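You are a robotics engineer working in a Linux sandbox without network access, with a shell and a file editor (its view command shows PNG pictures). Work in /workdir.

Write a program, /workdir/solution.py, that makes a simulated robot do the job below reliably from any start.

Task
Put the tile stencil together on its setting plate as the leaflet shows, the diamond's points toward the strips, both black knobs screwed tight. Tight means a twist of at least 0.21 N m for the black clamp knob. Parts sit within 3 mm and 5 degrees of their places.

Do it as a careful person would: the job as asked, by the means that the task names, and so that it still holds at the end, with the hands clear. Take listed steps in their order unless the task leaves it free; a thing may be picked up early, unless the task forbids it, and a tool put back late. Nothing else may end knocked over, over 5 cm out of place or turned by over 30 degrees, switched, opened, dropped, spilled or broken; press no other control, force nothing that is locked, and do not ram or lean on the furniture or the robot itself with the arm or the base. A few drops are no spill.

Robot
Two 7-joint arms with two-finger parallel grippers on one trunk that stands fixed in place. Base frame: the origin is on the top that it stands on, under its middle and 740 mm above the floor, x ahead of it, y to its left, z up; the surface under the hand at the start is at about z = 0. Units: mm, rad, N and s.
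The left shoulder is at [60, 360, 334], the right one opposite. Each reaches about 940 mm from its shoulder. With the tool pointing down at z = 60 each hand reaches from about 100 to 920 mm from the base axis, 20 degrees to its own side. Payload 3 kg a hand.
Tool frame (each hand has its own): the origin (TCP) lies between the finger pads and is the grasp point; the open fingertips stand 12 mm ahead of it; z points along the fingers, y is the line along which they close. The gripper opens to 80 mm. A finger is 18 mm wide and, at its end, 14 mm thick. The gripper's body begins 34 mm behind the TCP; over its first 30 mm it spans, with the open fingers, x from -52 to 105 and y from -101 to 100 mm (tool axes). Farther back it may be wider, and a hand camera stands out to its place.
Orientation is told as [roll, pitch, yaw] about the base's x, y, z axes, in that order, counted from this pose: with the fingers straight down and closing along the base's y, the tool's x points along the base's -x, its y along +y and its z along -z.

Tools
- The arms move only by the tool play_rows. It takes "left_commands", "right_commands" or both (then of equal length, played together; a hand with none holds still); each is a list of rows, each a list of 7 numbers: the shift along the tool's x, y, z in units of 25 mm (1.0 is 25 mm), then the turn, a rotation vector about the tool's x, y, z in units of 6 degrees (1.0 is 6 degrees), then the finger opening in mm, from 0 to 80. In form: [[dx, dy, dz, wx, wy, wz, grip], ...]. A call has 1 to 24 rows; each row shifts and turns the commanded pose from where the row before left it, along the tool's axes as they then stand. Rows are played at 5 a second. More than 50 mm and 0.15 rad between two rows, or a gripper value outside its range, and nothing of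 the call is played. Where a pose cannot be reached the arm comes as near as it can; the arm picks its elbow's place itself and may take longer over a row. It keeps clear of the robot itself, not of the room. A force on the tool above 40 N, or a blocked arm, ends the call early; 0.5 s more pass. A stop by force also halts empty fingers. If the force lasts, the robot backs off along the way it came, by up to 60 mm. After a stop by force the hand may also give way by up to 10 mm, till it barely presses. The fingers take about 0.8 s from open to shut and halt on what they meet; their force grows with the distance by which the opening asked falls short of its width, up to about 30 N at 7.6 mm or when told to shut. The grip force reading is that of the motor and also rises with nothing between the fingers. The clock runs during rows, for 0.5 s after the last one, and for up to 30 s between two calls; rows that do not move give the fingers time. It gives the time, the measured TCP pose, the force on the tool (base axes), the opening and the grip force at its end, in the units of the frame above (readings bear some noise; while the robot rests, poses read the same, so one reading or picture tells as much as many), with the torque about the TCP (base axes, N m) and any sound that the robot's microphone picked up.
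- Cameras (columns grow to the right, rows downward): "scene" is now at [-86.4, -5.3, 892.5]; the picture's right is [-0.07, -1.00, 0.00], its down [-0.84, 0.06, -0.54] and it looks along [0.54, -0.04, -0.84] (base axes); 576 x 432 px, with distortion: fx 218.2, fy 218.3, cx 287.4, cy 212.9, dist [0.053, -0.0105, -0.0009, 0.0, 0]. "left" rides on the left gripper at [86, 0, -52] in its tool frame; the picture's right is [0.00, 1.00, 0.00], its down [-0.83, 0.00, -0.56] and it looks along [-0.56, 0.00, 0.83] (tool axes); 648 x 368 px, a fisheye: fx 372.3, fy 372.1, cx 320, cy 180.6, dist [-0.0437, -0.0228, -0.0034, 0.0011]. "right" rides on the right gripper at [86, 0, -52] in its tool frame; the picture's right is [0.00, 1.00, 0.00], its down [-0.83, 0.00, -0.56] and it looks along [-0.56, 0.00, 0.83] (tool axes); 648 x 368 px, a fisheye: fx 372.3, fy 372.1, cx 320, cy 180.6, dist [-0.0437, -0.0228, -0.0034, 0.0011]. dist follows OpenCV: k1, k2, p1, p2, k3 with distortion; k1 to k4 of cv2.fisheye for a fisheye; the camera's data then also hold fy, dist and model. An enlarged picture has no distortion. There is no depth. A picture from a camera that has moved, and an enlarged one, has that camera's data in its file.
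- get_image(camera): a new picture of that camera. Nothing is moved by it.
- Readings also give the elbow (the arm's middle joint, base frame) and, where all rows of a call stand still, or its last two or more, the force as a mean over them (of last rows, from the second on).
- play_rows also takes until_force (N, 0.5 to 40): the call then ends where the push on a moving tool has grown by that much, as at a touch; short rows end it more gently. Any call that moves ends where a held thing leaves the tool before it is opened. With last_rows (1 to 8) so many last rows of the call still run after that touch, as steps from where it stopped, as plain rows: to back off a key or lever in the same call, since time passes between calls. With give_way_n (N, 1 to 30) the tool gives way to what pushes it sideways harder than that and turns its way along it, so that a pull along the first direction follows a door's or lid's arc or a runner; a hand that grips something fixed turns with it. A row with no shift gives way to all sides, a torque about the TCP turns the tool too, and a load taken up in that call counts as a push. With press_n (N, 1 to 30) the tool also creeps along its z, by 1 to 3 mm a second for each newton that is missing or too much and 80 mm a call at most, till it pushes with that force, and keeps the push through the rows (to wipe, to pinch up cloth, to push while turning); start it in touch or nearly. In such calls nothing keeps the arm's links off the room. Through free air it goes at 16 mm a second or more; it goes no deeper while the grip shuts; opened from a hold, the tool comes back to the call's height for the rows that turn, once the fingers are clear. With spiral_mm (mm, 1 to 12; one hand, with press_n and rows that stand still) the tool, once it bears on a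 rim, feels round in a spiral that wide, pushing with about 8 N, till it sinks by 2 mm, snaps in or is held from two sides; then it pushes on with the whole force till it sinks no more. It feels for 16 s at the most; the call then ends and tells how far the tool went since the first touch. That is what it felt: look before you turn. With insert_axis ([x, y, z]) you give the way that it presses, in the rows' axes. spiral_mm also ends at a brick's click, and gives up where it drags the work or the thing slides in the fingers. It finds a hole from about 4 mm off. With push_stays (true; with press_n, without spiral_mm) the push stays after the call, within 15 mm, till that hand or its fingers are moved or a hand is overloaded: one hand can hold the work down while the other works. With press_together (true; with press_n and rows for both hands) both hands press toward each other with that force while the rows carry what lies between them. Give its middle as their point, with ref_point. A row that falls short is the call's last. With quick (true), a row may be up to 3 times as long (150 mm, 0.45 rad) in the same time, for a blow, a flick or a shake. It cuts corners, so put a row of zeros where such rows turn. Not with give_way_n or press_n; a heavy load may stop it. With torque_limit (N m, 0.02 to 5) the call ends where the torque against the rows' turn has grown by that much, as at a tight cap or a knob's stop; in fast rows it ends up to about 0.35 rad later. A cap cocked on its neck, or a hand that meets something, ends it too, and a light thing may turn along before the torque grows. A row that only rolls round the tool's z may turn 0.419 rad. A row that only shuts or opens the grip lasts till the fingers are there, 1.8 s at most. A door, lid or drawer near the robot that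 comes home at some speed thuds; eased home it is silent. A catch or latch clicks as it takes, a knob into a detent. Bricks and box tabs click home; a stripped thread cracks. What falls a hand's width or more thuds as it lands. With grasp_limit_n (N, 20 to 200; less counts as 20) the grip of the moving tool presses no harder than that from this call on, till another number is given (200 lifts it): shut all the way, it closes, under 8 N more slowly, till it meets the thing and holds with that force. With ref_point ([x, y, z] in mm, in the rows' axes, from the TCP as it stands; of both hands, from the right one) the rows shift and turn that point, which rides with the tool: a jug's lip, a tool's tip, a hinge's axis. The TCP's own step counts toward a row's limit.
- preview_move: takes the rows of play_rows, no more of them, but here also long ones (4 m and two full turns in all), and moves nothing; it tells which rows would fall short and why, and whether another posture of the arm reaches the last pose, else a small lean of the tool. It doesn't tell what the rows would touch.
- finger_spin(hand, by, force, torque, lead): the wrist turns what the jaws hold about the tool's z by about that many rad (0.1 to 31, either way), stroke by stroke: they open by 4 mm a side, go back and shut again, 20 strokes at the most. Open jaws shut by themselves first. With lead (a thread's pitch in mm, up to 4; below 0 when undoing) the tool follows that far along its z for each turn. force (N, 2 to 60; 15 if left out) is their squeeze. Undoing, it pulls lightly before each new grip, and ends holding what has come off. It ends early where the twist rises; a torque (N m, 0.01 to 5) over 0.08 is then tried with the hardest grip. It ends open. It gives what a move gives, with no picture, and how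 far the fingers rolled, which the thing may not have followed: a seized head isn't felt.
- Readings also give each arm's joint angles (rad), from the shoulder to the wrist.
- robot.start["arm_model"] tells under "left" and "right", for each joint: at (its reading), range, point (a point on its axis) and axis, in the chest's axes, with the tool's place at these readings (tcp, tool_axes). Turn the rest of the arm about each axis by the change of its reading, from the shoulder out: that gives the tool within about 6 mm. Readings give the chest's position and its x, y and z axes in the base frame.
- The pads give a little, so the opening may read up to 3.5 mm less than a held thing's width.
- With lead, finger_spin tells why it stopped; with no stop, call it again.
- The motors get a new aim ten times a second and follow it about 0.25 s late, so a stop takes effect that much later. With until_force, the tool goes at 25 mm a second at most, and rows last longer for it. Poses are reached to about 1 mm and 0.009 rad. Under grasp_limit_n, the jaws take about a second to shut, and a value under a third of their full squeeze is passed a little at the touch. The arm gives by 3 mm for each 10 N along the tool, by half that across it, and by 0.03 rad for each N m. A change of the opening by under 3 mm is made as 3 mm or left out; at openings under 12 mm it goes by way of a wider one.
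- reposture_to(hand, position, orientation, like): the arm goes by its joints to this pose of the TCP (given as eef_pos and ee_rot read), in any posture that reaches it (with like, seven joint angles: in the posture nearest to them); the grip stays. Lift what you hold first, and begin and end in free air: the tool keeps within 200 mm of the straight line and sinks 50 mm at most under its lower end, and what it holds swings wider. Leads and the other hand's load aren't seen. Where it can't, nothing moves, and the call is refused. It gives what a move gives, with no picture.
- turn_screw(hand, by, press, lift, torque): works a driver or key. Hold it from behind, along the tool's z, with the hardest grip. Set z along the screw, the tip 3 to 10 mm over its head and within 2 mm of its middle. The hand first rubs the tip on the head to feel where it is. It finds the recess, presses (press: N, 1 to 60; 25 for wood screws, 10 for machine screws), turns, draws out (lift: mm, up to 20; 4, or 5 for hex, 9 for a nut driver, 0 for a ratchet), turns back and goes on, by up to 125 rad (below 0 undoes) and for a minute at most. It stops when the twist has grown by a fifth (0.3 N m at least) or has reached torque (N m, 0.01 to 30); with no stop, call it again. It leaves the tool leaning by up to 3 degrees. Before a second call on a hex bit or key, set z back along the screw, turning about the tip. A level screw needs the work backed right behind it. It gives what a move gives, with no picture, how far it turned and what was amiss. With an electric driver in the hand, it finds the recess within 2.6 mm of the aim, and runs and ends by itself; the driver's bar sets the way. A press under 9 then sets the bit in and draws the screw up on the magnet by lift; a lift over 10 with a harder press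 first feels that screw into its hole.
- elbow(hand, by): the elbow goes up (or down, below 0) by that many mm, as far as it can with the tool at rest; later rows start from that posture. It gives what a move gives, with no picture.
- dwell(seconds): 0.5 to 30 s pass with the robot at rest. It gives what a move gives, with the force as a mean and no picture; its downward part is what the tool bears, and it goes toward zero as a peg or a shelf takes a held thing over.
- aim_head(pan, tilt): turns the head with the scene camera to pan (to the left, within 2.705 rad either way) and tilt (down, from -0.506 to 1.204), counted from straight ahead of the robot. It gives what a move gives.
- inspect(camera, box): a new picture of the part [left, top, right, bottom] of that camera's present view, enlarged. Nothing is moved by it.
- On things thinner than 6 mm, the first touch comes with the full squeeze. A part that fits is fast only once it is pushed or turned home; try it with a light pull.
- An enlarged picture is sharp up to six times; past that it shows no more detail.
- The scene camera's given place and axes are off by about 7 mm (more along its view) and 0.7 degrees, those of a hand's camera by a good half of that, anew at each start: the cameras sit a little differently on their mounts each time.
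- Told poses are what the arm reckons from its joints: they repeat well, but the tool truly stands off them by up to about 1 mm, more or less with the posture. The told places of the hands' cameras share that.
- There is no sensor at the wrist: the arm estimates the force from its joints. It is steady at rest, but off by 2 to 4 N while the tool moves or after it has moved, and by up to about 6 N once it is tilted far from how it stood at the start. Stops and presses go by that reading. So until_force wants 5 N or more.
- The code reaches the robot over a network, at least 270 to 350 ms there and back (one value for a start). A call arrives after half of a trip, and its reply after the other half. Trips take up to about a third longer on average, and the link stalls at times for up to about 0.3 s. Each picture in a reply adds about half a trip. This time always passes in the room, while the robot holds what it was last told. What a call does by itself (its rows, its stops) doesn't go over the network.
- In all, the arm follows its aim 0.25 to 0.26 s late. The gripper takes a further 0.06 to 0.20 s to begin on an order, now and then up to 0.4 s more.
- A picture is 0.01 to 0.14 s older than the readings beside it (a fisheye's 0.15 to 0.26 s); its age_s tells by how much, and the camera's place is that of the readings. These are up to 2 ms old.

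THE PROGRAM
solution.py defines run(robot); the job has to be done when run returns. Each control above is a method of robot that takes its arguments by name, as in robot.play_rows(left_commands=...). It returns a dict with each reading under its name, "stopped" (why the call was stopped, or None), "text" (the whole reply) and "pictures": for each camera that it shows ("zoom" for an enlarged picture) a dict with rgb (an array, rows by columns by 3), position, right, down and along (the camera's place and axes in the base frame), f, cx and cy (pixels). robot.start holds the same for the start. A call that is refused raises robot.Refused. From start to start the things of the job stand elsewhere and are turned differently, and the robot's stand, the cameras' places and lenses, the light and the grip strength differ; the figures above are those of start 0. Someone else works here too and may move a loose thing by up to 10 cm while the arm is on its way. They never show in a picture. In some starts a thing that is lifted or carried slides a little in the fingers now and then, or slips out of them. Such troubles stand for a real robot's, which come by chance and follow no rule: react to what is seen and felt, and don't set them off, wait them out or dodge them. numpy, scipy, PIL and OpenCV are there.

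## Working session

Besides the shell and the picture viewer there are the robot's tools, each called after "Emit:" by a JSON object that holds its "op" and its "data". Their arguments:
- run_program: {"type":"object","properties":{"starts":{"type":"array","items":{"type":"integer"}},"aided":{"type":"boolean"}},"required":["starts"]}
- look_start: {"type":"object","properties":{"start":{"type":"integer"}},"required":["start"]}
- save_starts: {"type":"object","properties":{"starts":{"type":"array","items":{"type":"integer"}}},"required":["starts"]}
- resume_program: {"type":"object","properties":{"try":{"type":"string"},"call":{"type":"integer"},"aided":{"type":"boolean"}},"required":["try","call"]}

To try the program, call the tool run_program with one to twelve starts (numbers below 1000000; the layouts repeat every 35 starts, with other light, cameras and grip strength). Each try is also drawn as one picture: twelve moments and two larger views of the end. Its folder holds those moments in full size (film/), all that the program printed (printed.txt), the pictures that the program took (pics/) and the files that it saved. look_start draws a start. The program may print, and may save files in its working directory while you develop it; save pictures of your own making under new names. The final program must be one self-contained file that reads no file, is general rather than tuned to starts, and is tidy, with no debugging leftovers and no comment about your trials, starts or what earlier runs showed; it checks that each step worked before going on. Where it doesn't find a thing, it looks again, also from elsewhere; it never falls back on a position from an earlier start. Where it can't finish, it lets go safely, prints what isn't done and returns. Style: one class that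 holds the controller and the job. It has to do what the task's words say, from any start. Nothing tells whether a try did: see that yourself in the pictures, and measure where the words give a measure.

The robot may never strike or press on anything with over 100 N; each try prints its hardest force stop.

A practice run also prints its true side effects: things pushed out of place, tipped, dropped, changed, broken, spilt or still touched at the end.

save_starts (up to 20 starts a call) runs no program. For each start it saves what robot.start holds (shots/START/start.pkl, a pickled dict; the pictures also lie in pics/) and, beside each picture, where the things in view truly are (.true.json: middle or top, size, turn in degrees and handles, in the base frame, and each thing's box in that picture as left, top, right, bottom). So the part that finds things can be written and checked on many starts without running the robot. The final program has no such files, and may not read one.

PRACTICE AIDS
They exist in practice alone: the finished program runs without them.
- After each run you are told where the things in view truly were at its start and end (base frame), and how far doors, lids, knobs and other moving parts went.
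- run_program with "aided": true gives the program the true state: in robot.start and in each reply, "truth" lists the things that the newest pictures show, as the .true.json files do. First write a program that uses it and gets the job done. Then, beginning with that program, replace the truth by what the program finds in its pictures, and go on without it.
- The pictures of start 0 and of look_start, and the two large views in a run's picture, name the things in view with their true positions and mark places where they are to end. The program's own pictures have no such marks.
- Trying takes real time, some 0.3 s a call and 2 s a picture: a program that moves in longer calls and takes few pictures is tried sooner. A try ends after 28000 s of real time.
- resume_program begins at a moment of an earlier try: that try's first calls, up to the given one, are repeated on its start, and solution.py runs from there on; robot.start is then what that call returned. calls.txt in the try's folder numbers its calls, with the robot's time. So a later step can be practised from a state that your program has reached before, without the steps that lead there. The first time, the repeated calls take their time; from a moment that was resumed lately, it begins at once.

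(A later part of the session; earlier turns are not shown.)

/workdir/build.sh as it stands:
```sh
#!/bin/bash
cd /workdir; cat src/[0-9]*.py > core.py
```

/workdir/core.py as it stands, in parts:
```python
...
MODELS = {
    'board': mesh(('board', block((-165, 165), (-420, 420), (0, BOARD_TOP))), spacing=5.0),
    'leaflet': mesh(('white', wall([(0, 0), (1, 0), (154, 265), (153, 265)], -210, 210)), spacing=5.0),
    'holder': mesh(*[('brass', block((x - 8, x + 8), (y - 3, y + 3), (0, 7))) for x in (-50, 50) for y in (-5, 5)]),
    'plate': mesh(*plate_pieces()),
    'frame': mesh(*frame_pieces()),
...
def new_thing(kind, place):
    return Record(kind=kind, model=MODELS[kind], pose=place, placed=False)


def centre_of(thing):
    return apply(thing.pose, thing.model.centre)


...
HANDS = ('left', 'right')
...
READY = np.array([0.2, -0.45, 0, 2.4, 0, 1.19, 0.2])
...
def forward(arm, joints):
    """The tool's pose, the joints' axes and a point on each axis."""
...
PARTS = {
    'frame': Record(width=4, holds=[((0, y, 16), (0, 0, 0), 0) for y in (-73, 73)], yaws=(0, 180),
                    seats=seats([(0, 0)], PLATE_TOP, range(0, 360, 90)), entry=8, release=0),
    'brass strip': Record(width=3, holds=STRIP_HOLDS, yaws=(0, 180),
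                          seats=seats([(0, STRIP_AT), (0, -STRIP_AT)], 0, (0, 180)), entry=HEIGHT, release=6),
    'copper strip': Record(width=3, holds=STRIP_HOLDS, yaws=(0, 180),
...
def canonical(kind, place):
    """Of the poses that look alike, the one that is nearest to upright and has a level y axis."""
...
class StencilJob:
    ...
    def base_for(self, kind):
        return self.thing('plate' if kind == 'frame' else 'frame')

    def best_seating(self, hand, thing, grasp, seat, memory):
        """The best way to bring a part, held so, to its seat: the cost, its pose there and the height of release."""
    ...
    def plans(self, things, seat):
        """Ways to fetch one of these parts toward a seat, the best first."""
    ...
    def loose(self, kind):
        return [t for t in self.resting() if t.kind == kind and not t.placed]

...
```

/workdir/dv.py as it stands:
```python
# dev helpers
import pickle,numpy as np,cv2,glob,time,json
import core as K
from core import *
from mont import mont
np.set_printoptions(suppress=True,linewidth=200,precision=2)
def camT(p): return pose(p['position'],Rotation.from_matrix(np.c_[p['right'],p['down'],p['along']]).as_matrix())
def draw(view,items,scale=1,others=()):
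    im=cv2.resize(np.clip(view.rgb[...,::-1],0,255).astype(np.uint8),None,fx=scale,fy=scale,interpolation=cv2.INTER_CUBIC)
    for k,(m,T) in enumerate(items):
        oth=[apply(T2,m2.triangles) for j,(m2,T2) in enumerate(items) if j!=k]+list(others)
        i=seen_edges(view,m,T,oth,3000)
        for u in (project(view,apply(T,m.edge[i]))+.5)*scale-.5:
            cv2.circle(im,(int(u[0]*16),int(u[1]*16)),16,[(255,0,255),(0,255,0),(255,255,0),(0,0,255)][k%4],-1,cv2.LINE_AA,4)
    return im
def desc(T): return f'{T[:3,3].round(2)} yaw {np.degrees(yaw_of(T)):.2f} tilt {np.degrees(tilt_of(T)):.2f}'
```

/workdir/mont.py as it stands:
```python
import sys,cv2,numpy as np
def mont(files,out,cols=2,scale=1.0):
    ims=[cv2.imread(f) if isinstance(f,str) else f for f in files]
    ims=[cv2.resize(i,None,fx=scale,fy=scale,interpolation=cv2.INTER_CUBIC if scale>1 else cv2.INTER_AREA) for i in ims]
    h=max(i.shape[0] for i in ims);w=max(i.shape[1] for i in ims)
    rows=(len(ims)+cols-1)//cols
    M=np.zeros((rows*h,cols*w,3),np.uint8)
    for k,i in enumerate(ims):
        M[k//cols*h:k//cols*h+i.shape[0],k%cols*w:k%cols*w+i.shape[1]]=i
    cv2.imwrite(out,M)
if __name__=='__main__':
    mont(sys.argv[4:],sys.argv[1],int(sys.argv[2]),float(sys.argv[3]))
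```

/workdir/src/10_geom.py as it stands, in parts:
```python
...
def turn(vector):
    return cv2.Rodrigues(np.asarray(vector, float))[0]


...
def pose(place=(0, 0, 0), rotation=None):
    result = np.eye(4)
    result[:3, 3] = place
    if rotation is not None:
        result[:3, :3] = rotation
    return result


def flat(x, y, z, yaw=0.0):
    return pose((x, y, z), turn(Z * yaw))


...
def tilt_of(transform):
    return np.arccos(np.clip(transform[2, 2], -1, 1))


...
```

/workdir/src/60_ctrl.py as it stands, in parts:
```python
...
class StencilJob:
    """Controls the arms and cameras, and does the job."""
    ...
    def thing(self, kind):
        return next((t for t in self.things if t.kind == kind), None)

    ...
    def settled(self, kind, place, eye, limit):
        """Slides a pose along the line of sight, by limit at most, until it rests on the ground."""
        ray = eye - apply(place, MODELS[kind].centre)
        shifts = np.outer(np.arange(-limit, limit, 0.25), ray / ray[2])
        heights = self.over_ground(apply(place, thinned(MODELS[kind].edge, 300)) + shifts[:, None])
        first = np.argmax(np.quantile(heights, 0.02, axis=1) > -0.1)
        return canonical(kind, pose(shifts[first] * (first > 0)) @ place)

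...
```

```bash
            raise Setback(f'the {thing.kind} cannot be seated as it is held')

        def tool_for(height):
            return raised(base.pose @ local, height) @ inv(arm.hold)

        if not self.travel(hand, tool_for(part.entry + 20), [tool_for(release)]):
            raise Setback(f'no way to the seat of the {thing.kind}')
        for attempt in range(4):
            for glance in range(5):
                view = self.look(hand)
                self.measure_hold(hand, view)
                self.measure_base(base, view, hand)
                miss = apply(inv(base.pose @ local) @ view.tool @ arm.hold, thing.model.corners) - thing.model.corners
                if np.abs(miss[:, :2]).max() < 0.35 + 0.08 * glance and miss[:, 2].max() < part.entry + 5:
                    break
                detour = [raised(arm.at, 3)] if miss[:, 2].min() < part.entry + 5 else []
                self.move(hand, detour + [tool_for(part.entry + 6), tool_for(part.entry + 2.5)], stride=8, rest=2)
            if self.feel(hand, tool_for(release)) < (part.entry - release) / 2 or thing.kind == 'knob':
                return local
            self.move(hand, [tool_for(part.entry + 2.5)], stride=5, rest=2)
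        raise Setback(f'the {thing.kind} would not go in')

    def screw(self, hand):
        for _ in range(6):
            self.state = self.robot.finger_spin(hand=hand, by=31, force=20, torque=0.32, lead=1.0)
            self.arms[hand].at = self.told_pose(hand)
            print(self.state['text'][:400])
            if self.state['stopped']:
                break

    def check_seated(self, thing, local, view):
        base = self.base_for(thing.kind)
        thing.pose = base.pose @ local
        self.measure_base(base, view)
        place = base.pose @ local
        others = triangles_in(t for t in self.resting(thing) if t.kind != 'board')
        found = max((measure(thing.model, raised(place, height), view, others, 3, (2, 2, 5, 0.1, 0.1, 0.1))
                     for height in (0, 4, 8)), key=lambda f: f.score)
        miss = apply(inv(place) @ found.pose, thing.model.corners) - thing.model.corners
        print('seated', thing.kind, round(found.score, 2), np.abs(miss).max(0).round(1))
        thing.pose = found.pose if thing.kind == 'frame' else place
        thing.placed = True

    def install(self, kind, seat):
        for attempt in range(6):
            plan = self.approach(kind, seat)
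            self.take(plan)
            if plan.rest is not None:
                self.put_down(plan)
                continue
            local = self.insert(plan.hand, seat)
            if kind == 'knob':
                self.screw(plan.hand)
            self.let_go(plan.hand, plan.grasp.width)
            self.check_seated(plan.thing, local, self.look(plan.hand))
            return

    def run(self):
        self.take_stock(self.find_bench())
        self.things += [new_thing('holder', t.pose) for t in self.things if 'strip' in t.kind and tilt_of(t.pose) < 0.5]
        for kind, part in PARTS.items():
            for seat in part.seats:
                self.install(kind, seat)
        for hand in HANDS:
            self.park(hand)


def run(robot):
    StencilJob(robot).run()
E
python3 - <<'E'
s=open('/workdir/src/50_hand.py').read()
s=s.replace("ROUND = range(0, 360, 15)","""TABLE = (380, 50, 0), (310, 570)   # the middle and the half-size of the part of the table that is searched
LOOK_BACK = 75.0                   # a part is measured from this far behind its grasp
STRADDLE = 18.0                    # the fingers open this much wider than a part
ROUND = range(0, 360, 15)""")
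open('/workdir/src/50_hand.py','w').write(s)
s=open('/workdir/src/30_vision.py').read()
s=s.replace("def thinned(indices, most):\n    return indices[np.linspace(0, len(indices) - 1, min(most, len(indices))).astype(int)]","def thinned(items, most):\n    return items[np.linspace(0, len(items) - 1, min(most, len(items))).astype(int)]")
open('/workdir/src/30_vision.py','w').write(s)
E
cat > hooks.py <<'E'
# dev only: logs what the job does to log.txt and keeps its pictures with the world state
import core as K, numpy as np, pickle, time, functools, traceback, copy, os
from core import *
np.set_printoptions(suppress=True,linewidth=200,precision=2)
LOG=None;DEPTH=[0];JOB=[None];N=[0]
def log(*a):
    global LOG
    if LOG is None: LOG=open('log.txt','a')
    c=JOB[0].state['clock'] if JOB[0] is not None and hasattr(JOB[0],'state') else 0
    print(f'{c:6.1f}','  '*DEPTH[0]+' '.join(str(x) for x in a),file=LOG,flush=True)
def D(T): return f'({T[0,3]:.1f},{T[1,3]:.1f},{T[2,3]:.1f} y{np.degrees(yaw_of(T)):.1f} t{np.degrees(tilt_of(T)):.1f})'
def short(x):
    if isinstance(x,np.ndarray) and x.shape==(4,4): return D(x)
    if isinstance(x,Record):
        if hasattr(x,'model'): return x.kind+D(x.pose)
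        if hasattr(x,'grasp'): return f'plan[{x.hand} {short(x.thing)} tool{D(x.tool)} lean {x.grasp.lean} rest {short(x.rest)}]'
        if hasattr(x,'score'): return f'score {x.score:.2f} '+(D(x.pose) if x.pose is not None else '')
        if hasattr(x,'rgb'): return f'view{getattr(x,"n","")}'
        return 'R'
    if isinstance(x,(list,tuple)): return '['+(','.join(short(y) for y in x) if len(x)<3 else f'{len(x)}..'+short(x[-1]))+']'
    if isinstance(x,float): return f'{x:.2f}'
    return str(x)
def wrap(name,after=None,enter=False):
    f=getattr(K.StencilJob,name,None)
    if f is None: return
    @functools.wraps(f)
    def g(self,*a,**k):
        JOB[0]=self;t=time.process_time();args=' '.join(short(x) for x in a)
        if enter: log(name,args);DEPTH[0]+=1
        try: r=f(self,*a,**k)
        except Exception as e:
            if enter: DEPTH[0]-=1
            log(name,'RAISED',repr(e));raise
        if enter: DEPTH[0]-=1
        t=time.process_time()-t
        x=after(self,r,*a) if after else ''
        if not enter or r is not None or x: log('=' if enter else '',name,'' if enter else args,'->',short(r),x or '',f'[{t:.1f}s]' if t>1 else '')
        return r
    setattr(K.StencilJob,name,g)
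class Spy:
    def __init__(s,r): s._r=r;s.start=r.start;s.Refused=r.Refused;s.calls=0;s.pic=None;s.truth=None
    def __getattr__(s,n):
        f=getattr(s._r,n)
        def g(**k):
            s.calls+=1
            try: r=f(**k)
            except s.Refused as e: log('#',s.calls,n,'REFUSED',e);raise
            if r.get('pictures'): s.pic=r['pictures'];s.truth=r.get('truth')
            if n=='preview_move' and 'every row' not in r['text']: log('#',s.calls,'preview',r['text'][:170])
            elif r.get('stopped') or n=='finger_spin': log('#',s.calls,n,r.get('stopped'),'|',r['text'].split('clock')[0][:500].replace('\n',' ') if n=='finger_spin' else '',[(k,v) for k,v in r.items() if not k.startswith(('left_','right_','chest','head')) and k not in('text','pictures','clock','stopped','truth')])
            elif r.get('sound') or 'sound' in r['text']: log('#',s.calls,n,[l for l in r['text'].split('\n') if 'sound' in l])
            return r
        return g
def snapshot(j): return dict(things=[(t.kind,t.pose.copy(),t.placed) for t in j.things],arms={h:dict(mount=a.mount,hold=a.hold,load=next((i for i,t in enumerate(j.things) if t is a.load),None),grip=a.grip,parked=a.parked,at=a.at) for h,a in j.arms.items()},scene_fix=j.scene_fix)
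def after_look(j,v,hand):
    N[0]+=1;v.n=N[0]
    pickle.dump(dict(snapshot(j),hand=hand,pic=j.robot.pic[hand],opening=j.state[hand+'_opening'],truth=j.robot.truth,call=j.robot.calls),open(f'look{N[0]:03d}.pkl','wb'))
    return f'call {j.robot.calls} tool{D(v.tool)} q{j.joints(hand)} F{j.state[hand+"_ft_force"]}'
def install():
    for n in ('find_bench','approach','take','put_down','insert','screw','install','recover','hand_over','press_home','search','tidy_up'): wrap(n,enter=True)
    wrap('calibrate',lambda j,r,h:f'mount {j.arms[h].mount[:3,3]} {turn_of(j.arms[h].mount)*1000} plate {D(j.thing("plate").pose)}',True)
    wrap('take_stock',lambda j,r,v:'; '.join(short(t) for t in j.things))
    wrap('look',after_look)
    wrap('travel');wrap('observe',lambda j,r,t,*a:short(t));wrap('feel',lambda j,r,h,*a:f'at{D(j.arms[h].at)} F{j.state[h+"_ft_force"]}');wrap('set_grip');wrap('reposture');wrap('check_seated')
    wrap('measure_hold',lambda j,r,h,v:f'hold{D(j.arms[h].hold)} world{D(j.arms[h].load.pose)} {LAST[0]}')
    wrap('measure_base',lambda j,r,b,*a:short(b)+' '+LAST[0])
    m=K.measure
    def measure(*a,**k):
        r=m(*a,**k);LAST[0]=f'met {r.met:.2f} col {r.colour:.2f} sh {r.share:.2f}';return r
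    K.measure=measure
LAST=['']
def run(robot):
    install();t=time.process_time()
    try: K.run(Spy(robot))
    except Exception: log(traceback.format_exc());print(traceback.format_exc()[-400:])
    log('cpu',time.process_time()-t)
E
cat > solution.py <<'E'
import sys
sys.path.insert(0,'/workdir')
from hooks import run
E
./build.sh; python3 -c "import hooks"
```

```text
(no output)
```

Emit:
{"op": "run_program", "data": {"starts": [24], "aided": true}}

```text
start 24: the program ran to its end; ended at 0 s after 0 calls; force stops 0; side effects: none; picture: runs/011_start24/film.png
truly, at the start (base frame, mm): setting plate middle [383.0, 128.0, 19.0], turned -2.0 degrees; stencil frame middle [459.0, -180.0, 31.0], turned 179.0 degrees; brass strip middle [248.0, 415.0, 23.0], turned -90.0 degrees; copper strip middle [303.0, 415.0, 23.0], turned -90.0 degrees; brass strip middle [413.0, 415.0, 23.0], turned -90.0 degrees; copper strip middle [358.0, 415.0, 23.0], turned -90.0 degrees; brass ring middle [303.0, -20.0, 23.0], turned -90.0 degrees; brass ring middle [135.0, -80.0, 11.0], turned -125.0 degrees; brass ring middle [208.0, -16.0, 23.0], turned 165.0 degrees; brass ring middle [298.0, -101.0, 23.0], turned 141.0 degrees; copper diamond middle [137.0, -185.0, 11.0], turned -62.0 degrees; stencil handle middle [478.0, 415.0, 37.0], turned -90.0 degrees; black clamp knob middle [168.0, -236.0, 13.0], turned -99.0 degrees; black clamp knob middle [310.0, -258.0, 22.0], turned 102.0 degrees; stencil leaflet middle [637.0, 166.0, 133.0], turned -90.0 degrees; stencil ware board middle [353.0, 150.0, 10.0], turned -90.0 degrees
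truly, at the end (base frame, mm): setting plate middle [383.0, 128.0, 19.0], turned -2.0 degrees; stencil frame middle [459.0, -180.0, 31.0], turned 179.0 degrees; brass strip middle [248.0, 415.0, 23.0], turned -90.0 degrees; copper strip middle [303.0, 415.0, 23.0], turned -90.0 degrees; brass strip middle [413.0, 415.0, 23.0], turned -90.0 degrees; copper strip middle [358.0, 415.0, 23.0], turned -90.0 degrees; brass ring middle [303.0, -20.0, 23.0], turned -90.0 degrees; brass ring middle [135.0, -80.0, 11.0], turned -125.0 degrees; brass ring middle [208.0, -16.0, 23.0], turned 165.0 degrees; brass ring middle [298.0, -101.0, 23.0], turned 141.0 degrees; copper diamond middle [137.0, -185.0, 11.0], turned -62.0 degrees; stencil handle middle [478.0, 415.0, 37.0], turned -90.0 degrees; black clamp knob middle [168.0, -236.0, 13.0], turned -99.0 degrees; black clamp knob middle [310.0, -258.0, 22.0], turned 102.0 degrees; stencil leaflet middle [637.0, 166.0, 133.0], turned -90.0 degrees; stencil ware board middle [353.0, 150.0, 10.0], turned -90.0 degrees
(hand, forward(arm, READY)[0]) or [raised(arm.at, max(0, 330 - arm.at[2, 3]))])
                    ~~~~~~~~~~^^^^^^^^^^^^^^^^^^^^^^^^^^^^^^
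  File "/workdir/core.py", line 861, in route
    return [ends[0]] * (height > arm.at[2, 3]) + path + [ends[1]] * (height > goal[2, 3]) + [goal]
           ~~~~~~~~~~^~~~~~~~~~~~~~~~~~~~~~~~~
TypeError: can't multiply sequence by non-int of type 'numpy.bool'
```

```bash
cd /workdir && python3 - <<'E'
s=open('src/60_ctrl.py').read()
s=s.replace("return [ends[0]] * (height > arm.at[2, 3]) + path + [ends[1]] * (height > goal[2, 3]) + [goal]","return ends[:int(height > arm.at[2, 3])] + path + ends[1:1 + int(height > goal[2, 3])] + [goal]")
open('src/60_ctrl.py','w').write(s)
E
./build.sh; cat > tp.py <<'E'
# offline planner test on saved truths
from dv import *
import sys,hooks
from hooks import short
NAME={'setting plate':'plate','stencil frame':'frame','brass ring':'ring','copper diamond':'diamond','stencil handle':'handle','black clamp knob':'knob','stencil leaflet':'leaflet','stencil ware board':'board'}
def world(s):
    st=pickle.load(open(f'shots/{s}/start.pkl','rb'));j=StencilJob(Record(start=st))
    t=json.load(open(f'shots/{s}/pics/000_scene.true.json'));th=t['things'] if isinstance(t,dict) else t
    for x in sorted(th,key=lambda x:'board' not in x['name']):
        k=NAME.get(x['name'],x['name']);m=MODELS[k];c=np.array(x['centre']);yaw=np.radians(x['yaw'])
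        if k in('board','leaflet'): yaw+=np.pi/2
        R=turn(Z*yaw)
        if x['tilt']>=45: R=R@turn(X*np.radians(x['tilt']))
        elif x['tilt']: R=turn(Y*np.radians(x['tilt'])*(-1 if c[0]<300 else 1))@R
        T=pose(c-R@m.centre,R)
        if k=='leaflet': T=flat(c[0]-96.5,c[1],0,yaw)
        elif k=='board': T=flat(c[0],c[1],0,yaw)
        else: T=j.settled(k,T,c+Z*1000,12)
        j.things.append(new_thing(k,T))
    j.things+=[new_thing('holder',t.pose) for t in j.things if 'strip' in t.kind]
    for h in HANDS: j.arms[h].parked=True;j.arms[h].at=forward(j.arms[h],READY)[0];j.state[h+'_joint angles']=READY
    return j
if __name__=='__main__':
  for s in map(int,sys.argv[1:]):
    j=world(s);line='';t0=time.time()
    for kind,part in PARTS.items():
        for seat in part.seats:
            for n in range(4):
                t=time.time();p=next(j.plans(j.loose(kind),seat),None) if j.loose(kind) else None
                if p is None: line+=f'{kind} NONE{[centre_of(t).round() for t in j.loose(kind)]}; ';break
                for h in HANDS: j.arms[h].parked=h!=p.hand
                line+=f'{kind[:3]} {p.hand[0]}{p.grasp.lean}'+(f'({time.time()-t:.0f}s)' if time.time()-t>1.5 else '')
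                if p.rest is not None: p.thing.pose=canonical(kind,p.rest if abs(tilt_of(p.rest))>1 else flat(*p.rest[:2,3],12));line+=f' rest{np.degrees(tilt_of(p.rest)):.0f}> ';continue
                c,local,lift=j.best_seating(p.hand,p.thing,p.grasp.tool,seat,{});p.thing.pose=j.base_for(kind).pose@local;p.thing.placed=True;line+=f'/{lift:.0f}; ';break
    print(s,f'{time.time()-t0:.0f}s',line)
E
python3 tp.py 24 3 17 4
```

```text
Still running in the background as job /tmp/bash_jobs.1000/97d58c1f5f49 (pid 2506).
```

```bash
kill -- -$(cat /tmp/bash_jobs.1000/97d58c1f5f49/pid) 2>/dev/null; cd /workdir; ls; wc -l src/*.py
```

```text
__pycache__
build.sh
cal.py
cal2.py
core.py
dv.py
hooks.py
lib0.py
meas.py
meas2.py
meas3.py
mont.py
pics
runs
shots
solution.py
src
start0
t1.py
t2.py
t3.py
t4.py
tab.py
tp.py
v
  177 src/10_geom.py
   74 src/20_models.py
  148 src/30_vision.py
  152 src/40_find.py
  156 src/50_hand.py
  293 src/60_ctrl.py
  274 src/70_job.py
 1274 total
```

```bash
cd /workdir; cat src/10_geom.py src/20_models.py
```

```text
"""Assembles the tile stencil on its setting plate.

Parts are found by colour and shape, and measured by fitting the edges of their
models to the pictures. Lengths are in mm, angles in rad, poses are 4 x 4 matrices.
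"""
import heapq
import itertools
from types import SimpleNamespace as Record

import cv2
import numpy as np
from scipy.optimize import least_squares
from scipy.spatial import cKDTree
from scipy.spatial.transform import Rotation

# ---------------------------------------------------------------- poses

X, Y, Z = np.eye(3)
TOOL_DOWN = np.diag([-1.0, 1.0, -1.0])
inv = np.linalg.inv
norm = np.linalg.norm


def turn(vector):
    return cv2.Rodrigues(np.asarray(vector, float))[0]


def turn_of(rotation):
    return Rotation.from_matrix(rotation[:3, :3]).as_rotvec()


def pose(place=(0, 0, 0), rotation=None):
    result = np.eye(4)
    result[:3, 3] = place
    if rotation is not None:
        result[:3, :3] = rotation
    return result


def flat(x, y, z, yaw=0.0):
    return pose((x, y, z), turn(Z * yaw))


def apply(transform, points):
    return np.asarray(points) @ transform[:3, :3].T + transform[:3, 3]


def unit(vectors):
    return vectors / np.maximum(norm(vectors, axis=-1, keepdims=True), 1e-9)


def yaw_of(transform):
    return np.arctan2(transform[1, 0], transform[0, 0])


def tilt_of(transform):
    return np.arccos(np.clip(transform[2, 2], -1, 1))


def between(a, b):
    """The smallest rotation that takes direction a to direction b."""
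    axis = np.cross(a, b)
    angle = np.arctan2(norm(axis), a @ b)
    if norm(axis) < 1e-6:
        axis = np.cross(a, X if abs(a[0]) < 0.9 else Y)
    return turn(unit(axis) * angle)


def nudged(transform, step, centre):
    """Shifts a pose by step[:3] and turns it by step[3:] about a centre, in base axes."""
    rotation = turn(step[3:])
    return pose(centre + step[:3] - rotation @ centre, rotation) @ transform


def offset(a, b, point):
    """The shift of a point of the body, and the body's turn, from pose a to pose b."""
    return np.r_[apply(b, point) - apply(a, point), turn_of(b @ inv(a))]


def apart(a, b):
    """The distance and the angle between two poses."""
    change = inv(a) @ b
    return norm(change[:3, 3]), norm(turn_of(change))


def raised(transform, height):
    return pose(Z * height) @ transform


def blend(a, b, share):
    rotation = a[:3, :3] @ turn(turn_of(inv(a) @ b) * share)
    return pose(a[:3, 3] + share * (b[:3, 3] - a[:3, 3]), rotation)


# ---------------------------------------------------------------- shapes

def prism(outline, low, high, place=np.eye(4)):
    """The faces of an outline drawn out along z."""
    outline = np.array(outline, float)
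    if cv2.contourArea(outline.astype(np.float32), True) < 0:
        outline = outline[::-1]
    bottom, top = (np.c_[outline, np.full(len(outline), z)] for z in (low, high))
    sides = [np.array([bottom[i - 1], bottom[i], top[i], top[i - 1]]) for i in range(len(outline))]
    return [apply(place, face) for face in [bottom[::-1], top] + sides]


def block(xs, ys, zs):
    return prism([(xs[0], ys[0]), (xs[1], ys[0]), (xs[1], ys[1]), (xs[0], ys[1])], *zs)


def wall(outline, near, far, yaw=0.0):
    """An upright outline in x and z that fills y from near to far, then turned about z."""
    return prism(outline, -far, -near, flat(0, 0, 0, yaw) @ pose(rotation=turn(X * np.pi / 2)))


def lathe(profile, sides, x=0.0, phase=0.0):
    """The faces of an anticlockwise outline in radius and height, swept round z."""
    angles = phase + np.arange(sides) * 2 * np.pi / sides
    rims = [np.c_[x + r * np.cos(angles), r * np.sin(angles), np.full(sides, z)] for r, z in profile]
    faces = []
    for k, i in itertools.product(range(len(rims)), range(sides)):
        faces.append(np.array([rims[k - 1][i - 1], rims[k - 1][i], rims[k][i], rims[k][i - 1]]))
    return faces


def triangles_of(face, normal):
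    """Cuts a flat polygon into triangles by clipping its ears."""
    corners, result = list(face), []
    while len(corners) > 3:
        for i in range(len(corners)):
            ear = np.array([corners[i - 2], corners[i - 1], corners[i]])
            inward = np.cross(normal, np.roll(ear, -1, 0) - ear)
            depth = np.array(corners) @ inward.T - (inward * ear).sum(1)
            covered = (depth > -1e-6).all(1) & ((np.abs(depth) < 1e-6).sum(1) < 2)
            if inward[0] @ (ear[2] - ear[0]) > 1e-6 and not covered.any():
                break
        result.append(ear)
        del corners[i - 1]
    return result + [np.array(corners)]


def mesh(*pieces, spacing=2.0):
    """Triangles, edge samples and surface samples of (colour, faces) pieces."""
    triangles, colours, edges = [], [], []
    for colour, faces in pieces:
        sides = {}
        for face in faces:
            face = face[norm(face - np.roll(face, 1, 0), axis=1) > 1e-6]
            if len(face) < 3:
                continue
            normal = unit(np.cross(face, np.roll(face, -1, 0)).sum(0))
            cut = triangles_of(face, normal)
            triangles += cut
            colours += [colour] * len(cut)
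            for a, b in zip(face, np.roll(face, -1, 0)):
                sides.setdefault(tuple(sorted((tuple(a.round(3)), tuple(b.round(3))))), []).append(normal)
        for ends, normals in sides.items():
            a, b = np.array(ends)
            bend = normals[0] @ normals[-1]
            if bend < 0.9999:
                count = max(1, round(norm(b - a) / spacing))
                edges += [np.r_[a + (b - a) * (i + 0.5) / count, unit(b - a), normals[0], normals[-1], bend < 0.8]
                          for i in range(count)]
    triangles, edges = np.array(triangles), np.array(edges)
    across = np.cross(triangles[:, 1] - triangles[:, 0], triangles[:, 2] - triangles[:, 0])
    area = np.cumsum(norm(across, axis=1)) / 2
    count = int(area[-1] / (1.5 * spacing) ** 2)
    owner = np.searchsorted(area, (np.arange(count) + 0.5) * area[-1] / count)
    u, v = np.sqrt(np.arange(count) * 0.7548777 % 1), np.arange(count) * 0.5698403 % 1
    skin = np.einsum('nk,nkd->nd', np.c_[1 - u, u * (1 - v), u * v], triangles[owner])
    corners = np.unique(triangles.reshape(-1, 3).round(3), axis=0)
    centre = (corners.min(0) + corners.max(0)) / 2
    return Record(triangles=triangles, colours=np.array(colours), edge=edges[:, :3], tangent=edges[:, 3:6],
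                  flanks=edges[:, 6:12].reshape(-1, 2, 3), sharp=edges[:, 12] > 0, skin=skin,
                  skin_normal=unit(across)[owner], skin_colour=np.array(colours)[owner],
                  cloud=np.r_[skin, edges[:, :3]], corners=corners, centre=centre,
                  radius=norm(corners - centre, axis=1).max())


# ---------------------------------------------------------------- the kit

HEIGHT = 22.0        # of the frame, the strips, the rings and the diamond
PLATE_TOP = 6.0
STRIP_AT = 24.0      # from the stencil's middle to a strip
CELL_AT = 48.25      # from the stencil's middle to a corner cell
STUD_AT = 88.0
STUD_TOP = 38.0
BAR = 4.0            # thickness of the handle's bar
KNOB_TOP = 19.0
BOARD_TOP = 12.0


def notches(level, floor):
    """The outline of two chamfered notches in an edge at z = level, from -x to +x."""
    lead = level + 1.25 * np.sign(floor - level)
    shape = [(-3.1, level), (-1.9, lead), (-1.9, floor), (1.9, floor), (1.9, lead), (3.1, level)]
    return [(x + side * STRIP_AT, z) for side in (-1, 1) for x, z in shape]


def strip_faces(tab, lower, upper):
    end = [(69.3, 0), (70.5, 1.2), (70.5, tab), (75, tab), (75, HEIGHT)]
    return wall(lower + end + upper[::-1] + [(-x, z) for x, z in end[::-1]], -1.5, 1.5)


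def frame_pieces():
    pieces = []
    for side in (0, np.pi):
        for yaw, half, floor in ((side, 75, 14.7), (side + np.pi / 2, 71, 6.7)):
            outline = [(half, HEIGHT), (half, 0), (-half, 0), (-half, HEIGHT)] + notches(HEIGHT, floor)
            pieces.append(('brass', wall(outline, 71, 75, yaw)))
        sign = np.cos(side)
        pieces.append(('brass', block((75 * sign, 98 * sign), (-9.9, 9.9), (15.5, HEIGHT))))
        stud = [(0, HEIGHT), (3, HEIGHT), (3, STUD_TOP - 1.5), (2, STUD_TOP), (0, STUD_TOP)]
        pieces.append(('white', lathe(stud, 16, STUD_AT * sign)))
    return pieces


def plate_pieces():
    pieces = [('white', block((-105, 105), (-105, 105), (0, PLATE_TOP)))]
    lug = [(76, PLATE_TOP), (87, PLATE_TOP), (87, 14), (78.2, 14), (76, 11.5)]
    for quarter, at in itertools.product(range(4), (-56.1, 56.1)):
        pieces.append(('white', wall(lug, at - 9, at + 9, quarter * np.pi / 2)))
    return pieces


def handle_pieces():
    pieces = [('brass', block((-98, 98), (-9.85, 9.85), (0.2, BAR)))]
    grip = [(0, BAR), (9, BAR), (9, 16), (14, 24.5), (14, 45), (10, 50), (0, 50)]
    pieces.append(('brass', lathe(grip, 20)))
    for side in (-1, 1):
        pieces.append(('black', lathe([(0, BAR - 0.1), (3.6, BAR - 0.1), (3.6, BAR + 0.01), (0, BAR + 0.01)], 16, side * STUD_AT)))
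    return pieces


def tube(outer, inner, low, high, sides, phase=0.0):
    return lathe([(inner, low), (outer, low), (outer, high), (inner, high)], sides, phase=phase)


MODELS = {
    'board': mesh(('board', block((-165, 165), (-420, 420), (0, BOARD_TOP))), spacing=5.0),
    'leaflet': mesh(('white', wall([(0, 0), (1, 0), (154, 265), (153, 265)], -210, 210)), spacing=5.0),
    'holder': mesh(*[('brass', block((x - 8, x + 8), (y - 3, y + 3), (0, 7))) for x in (-50, 50) for y in (-5, 5)]),
    'plate': mesh(*plate_pieces()),
    'frame': mesh(*frame_pieces()),
    'brass strip': mesh(('brass', strip_faces(7.0, [], notches(HEIGHT, 10.7))), spacing=1.5),
    'copper strip': mesh(('copper', strip_faces(15.0, notches(0, 11.3), [])), spacing=1.5),
    'ring': mesh(('brass', tube(22, 19.35, 0, HEIGHT, 32)), spacing=1.5),
    'diamond': mesh(('copper', tube(15.5 * 2 ** 0.5, 12.55 * 2 ** 0.5, 0, HEIGHT, 4, np.pi / 4)), spacing=1.5),
    'handle': mesh(*handle_pieces(), spacing=1.5),
    'knob': mesh(('black', tube(14, 3.4, 8, KNOB_TOP, 12)), ('brass', tube(8, 3.4, 0, 8, 16)), spacing=1.0),
}
```

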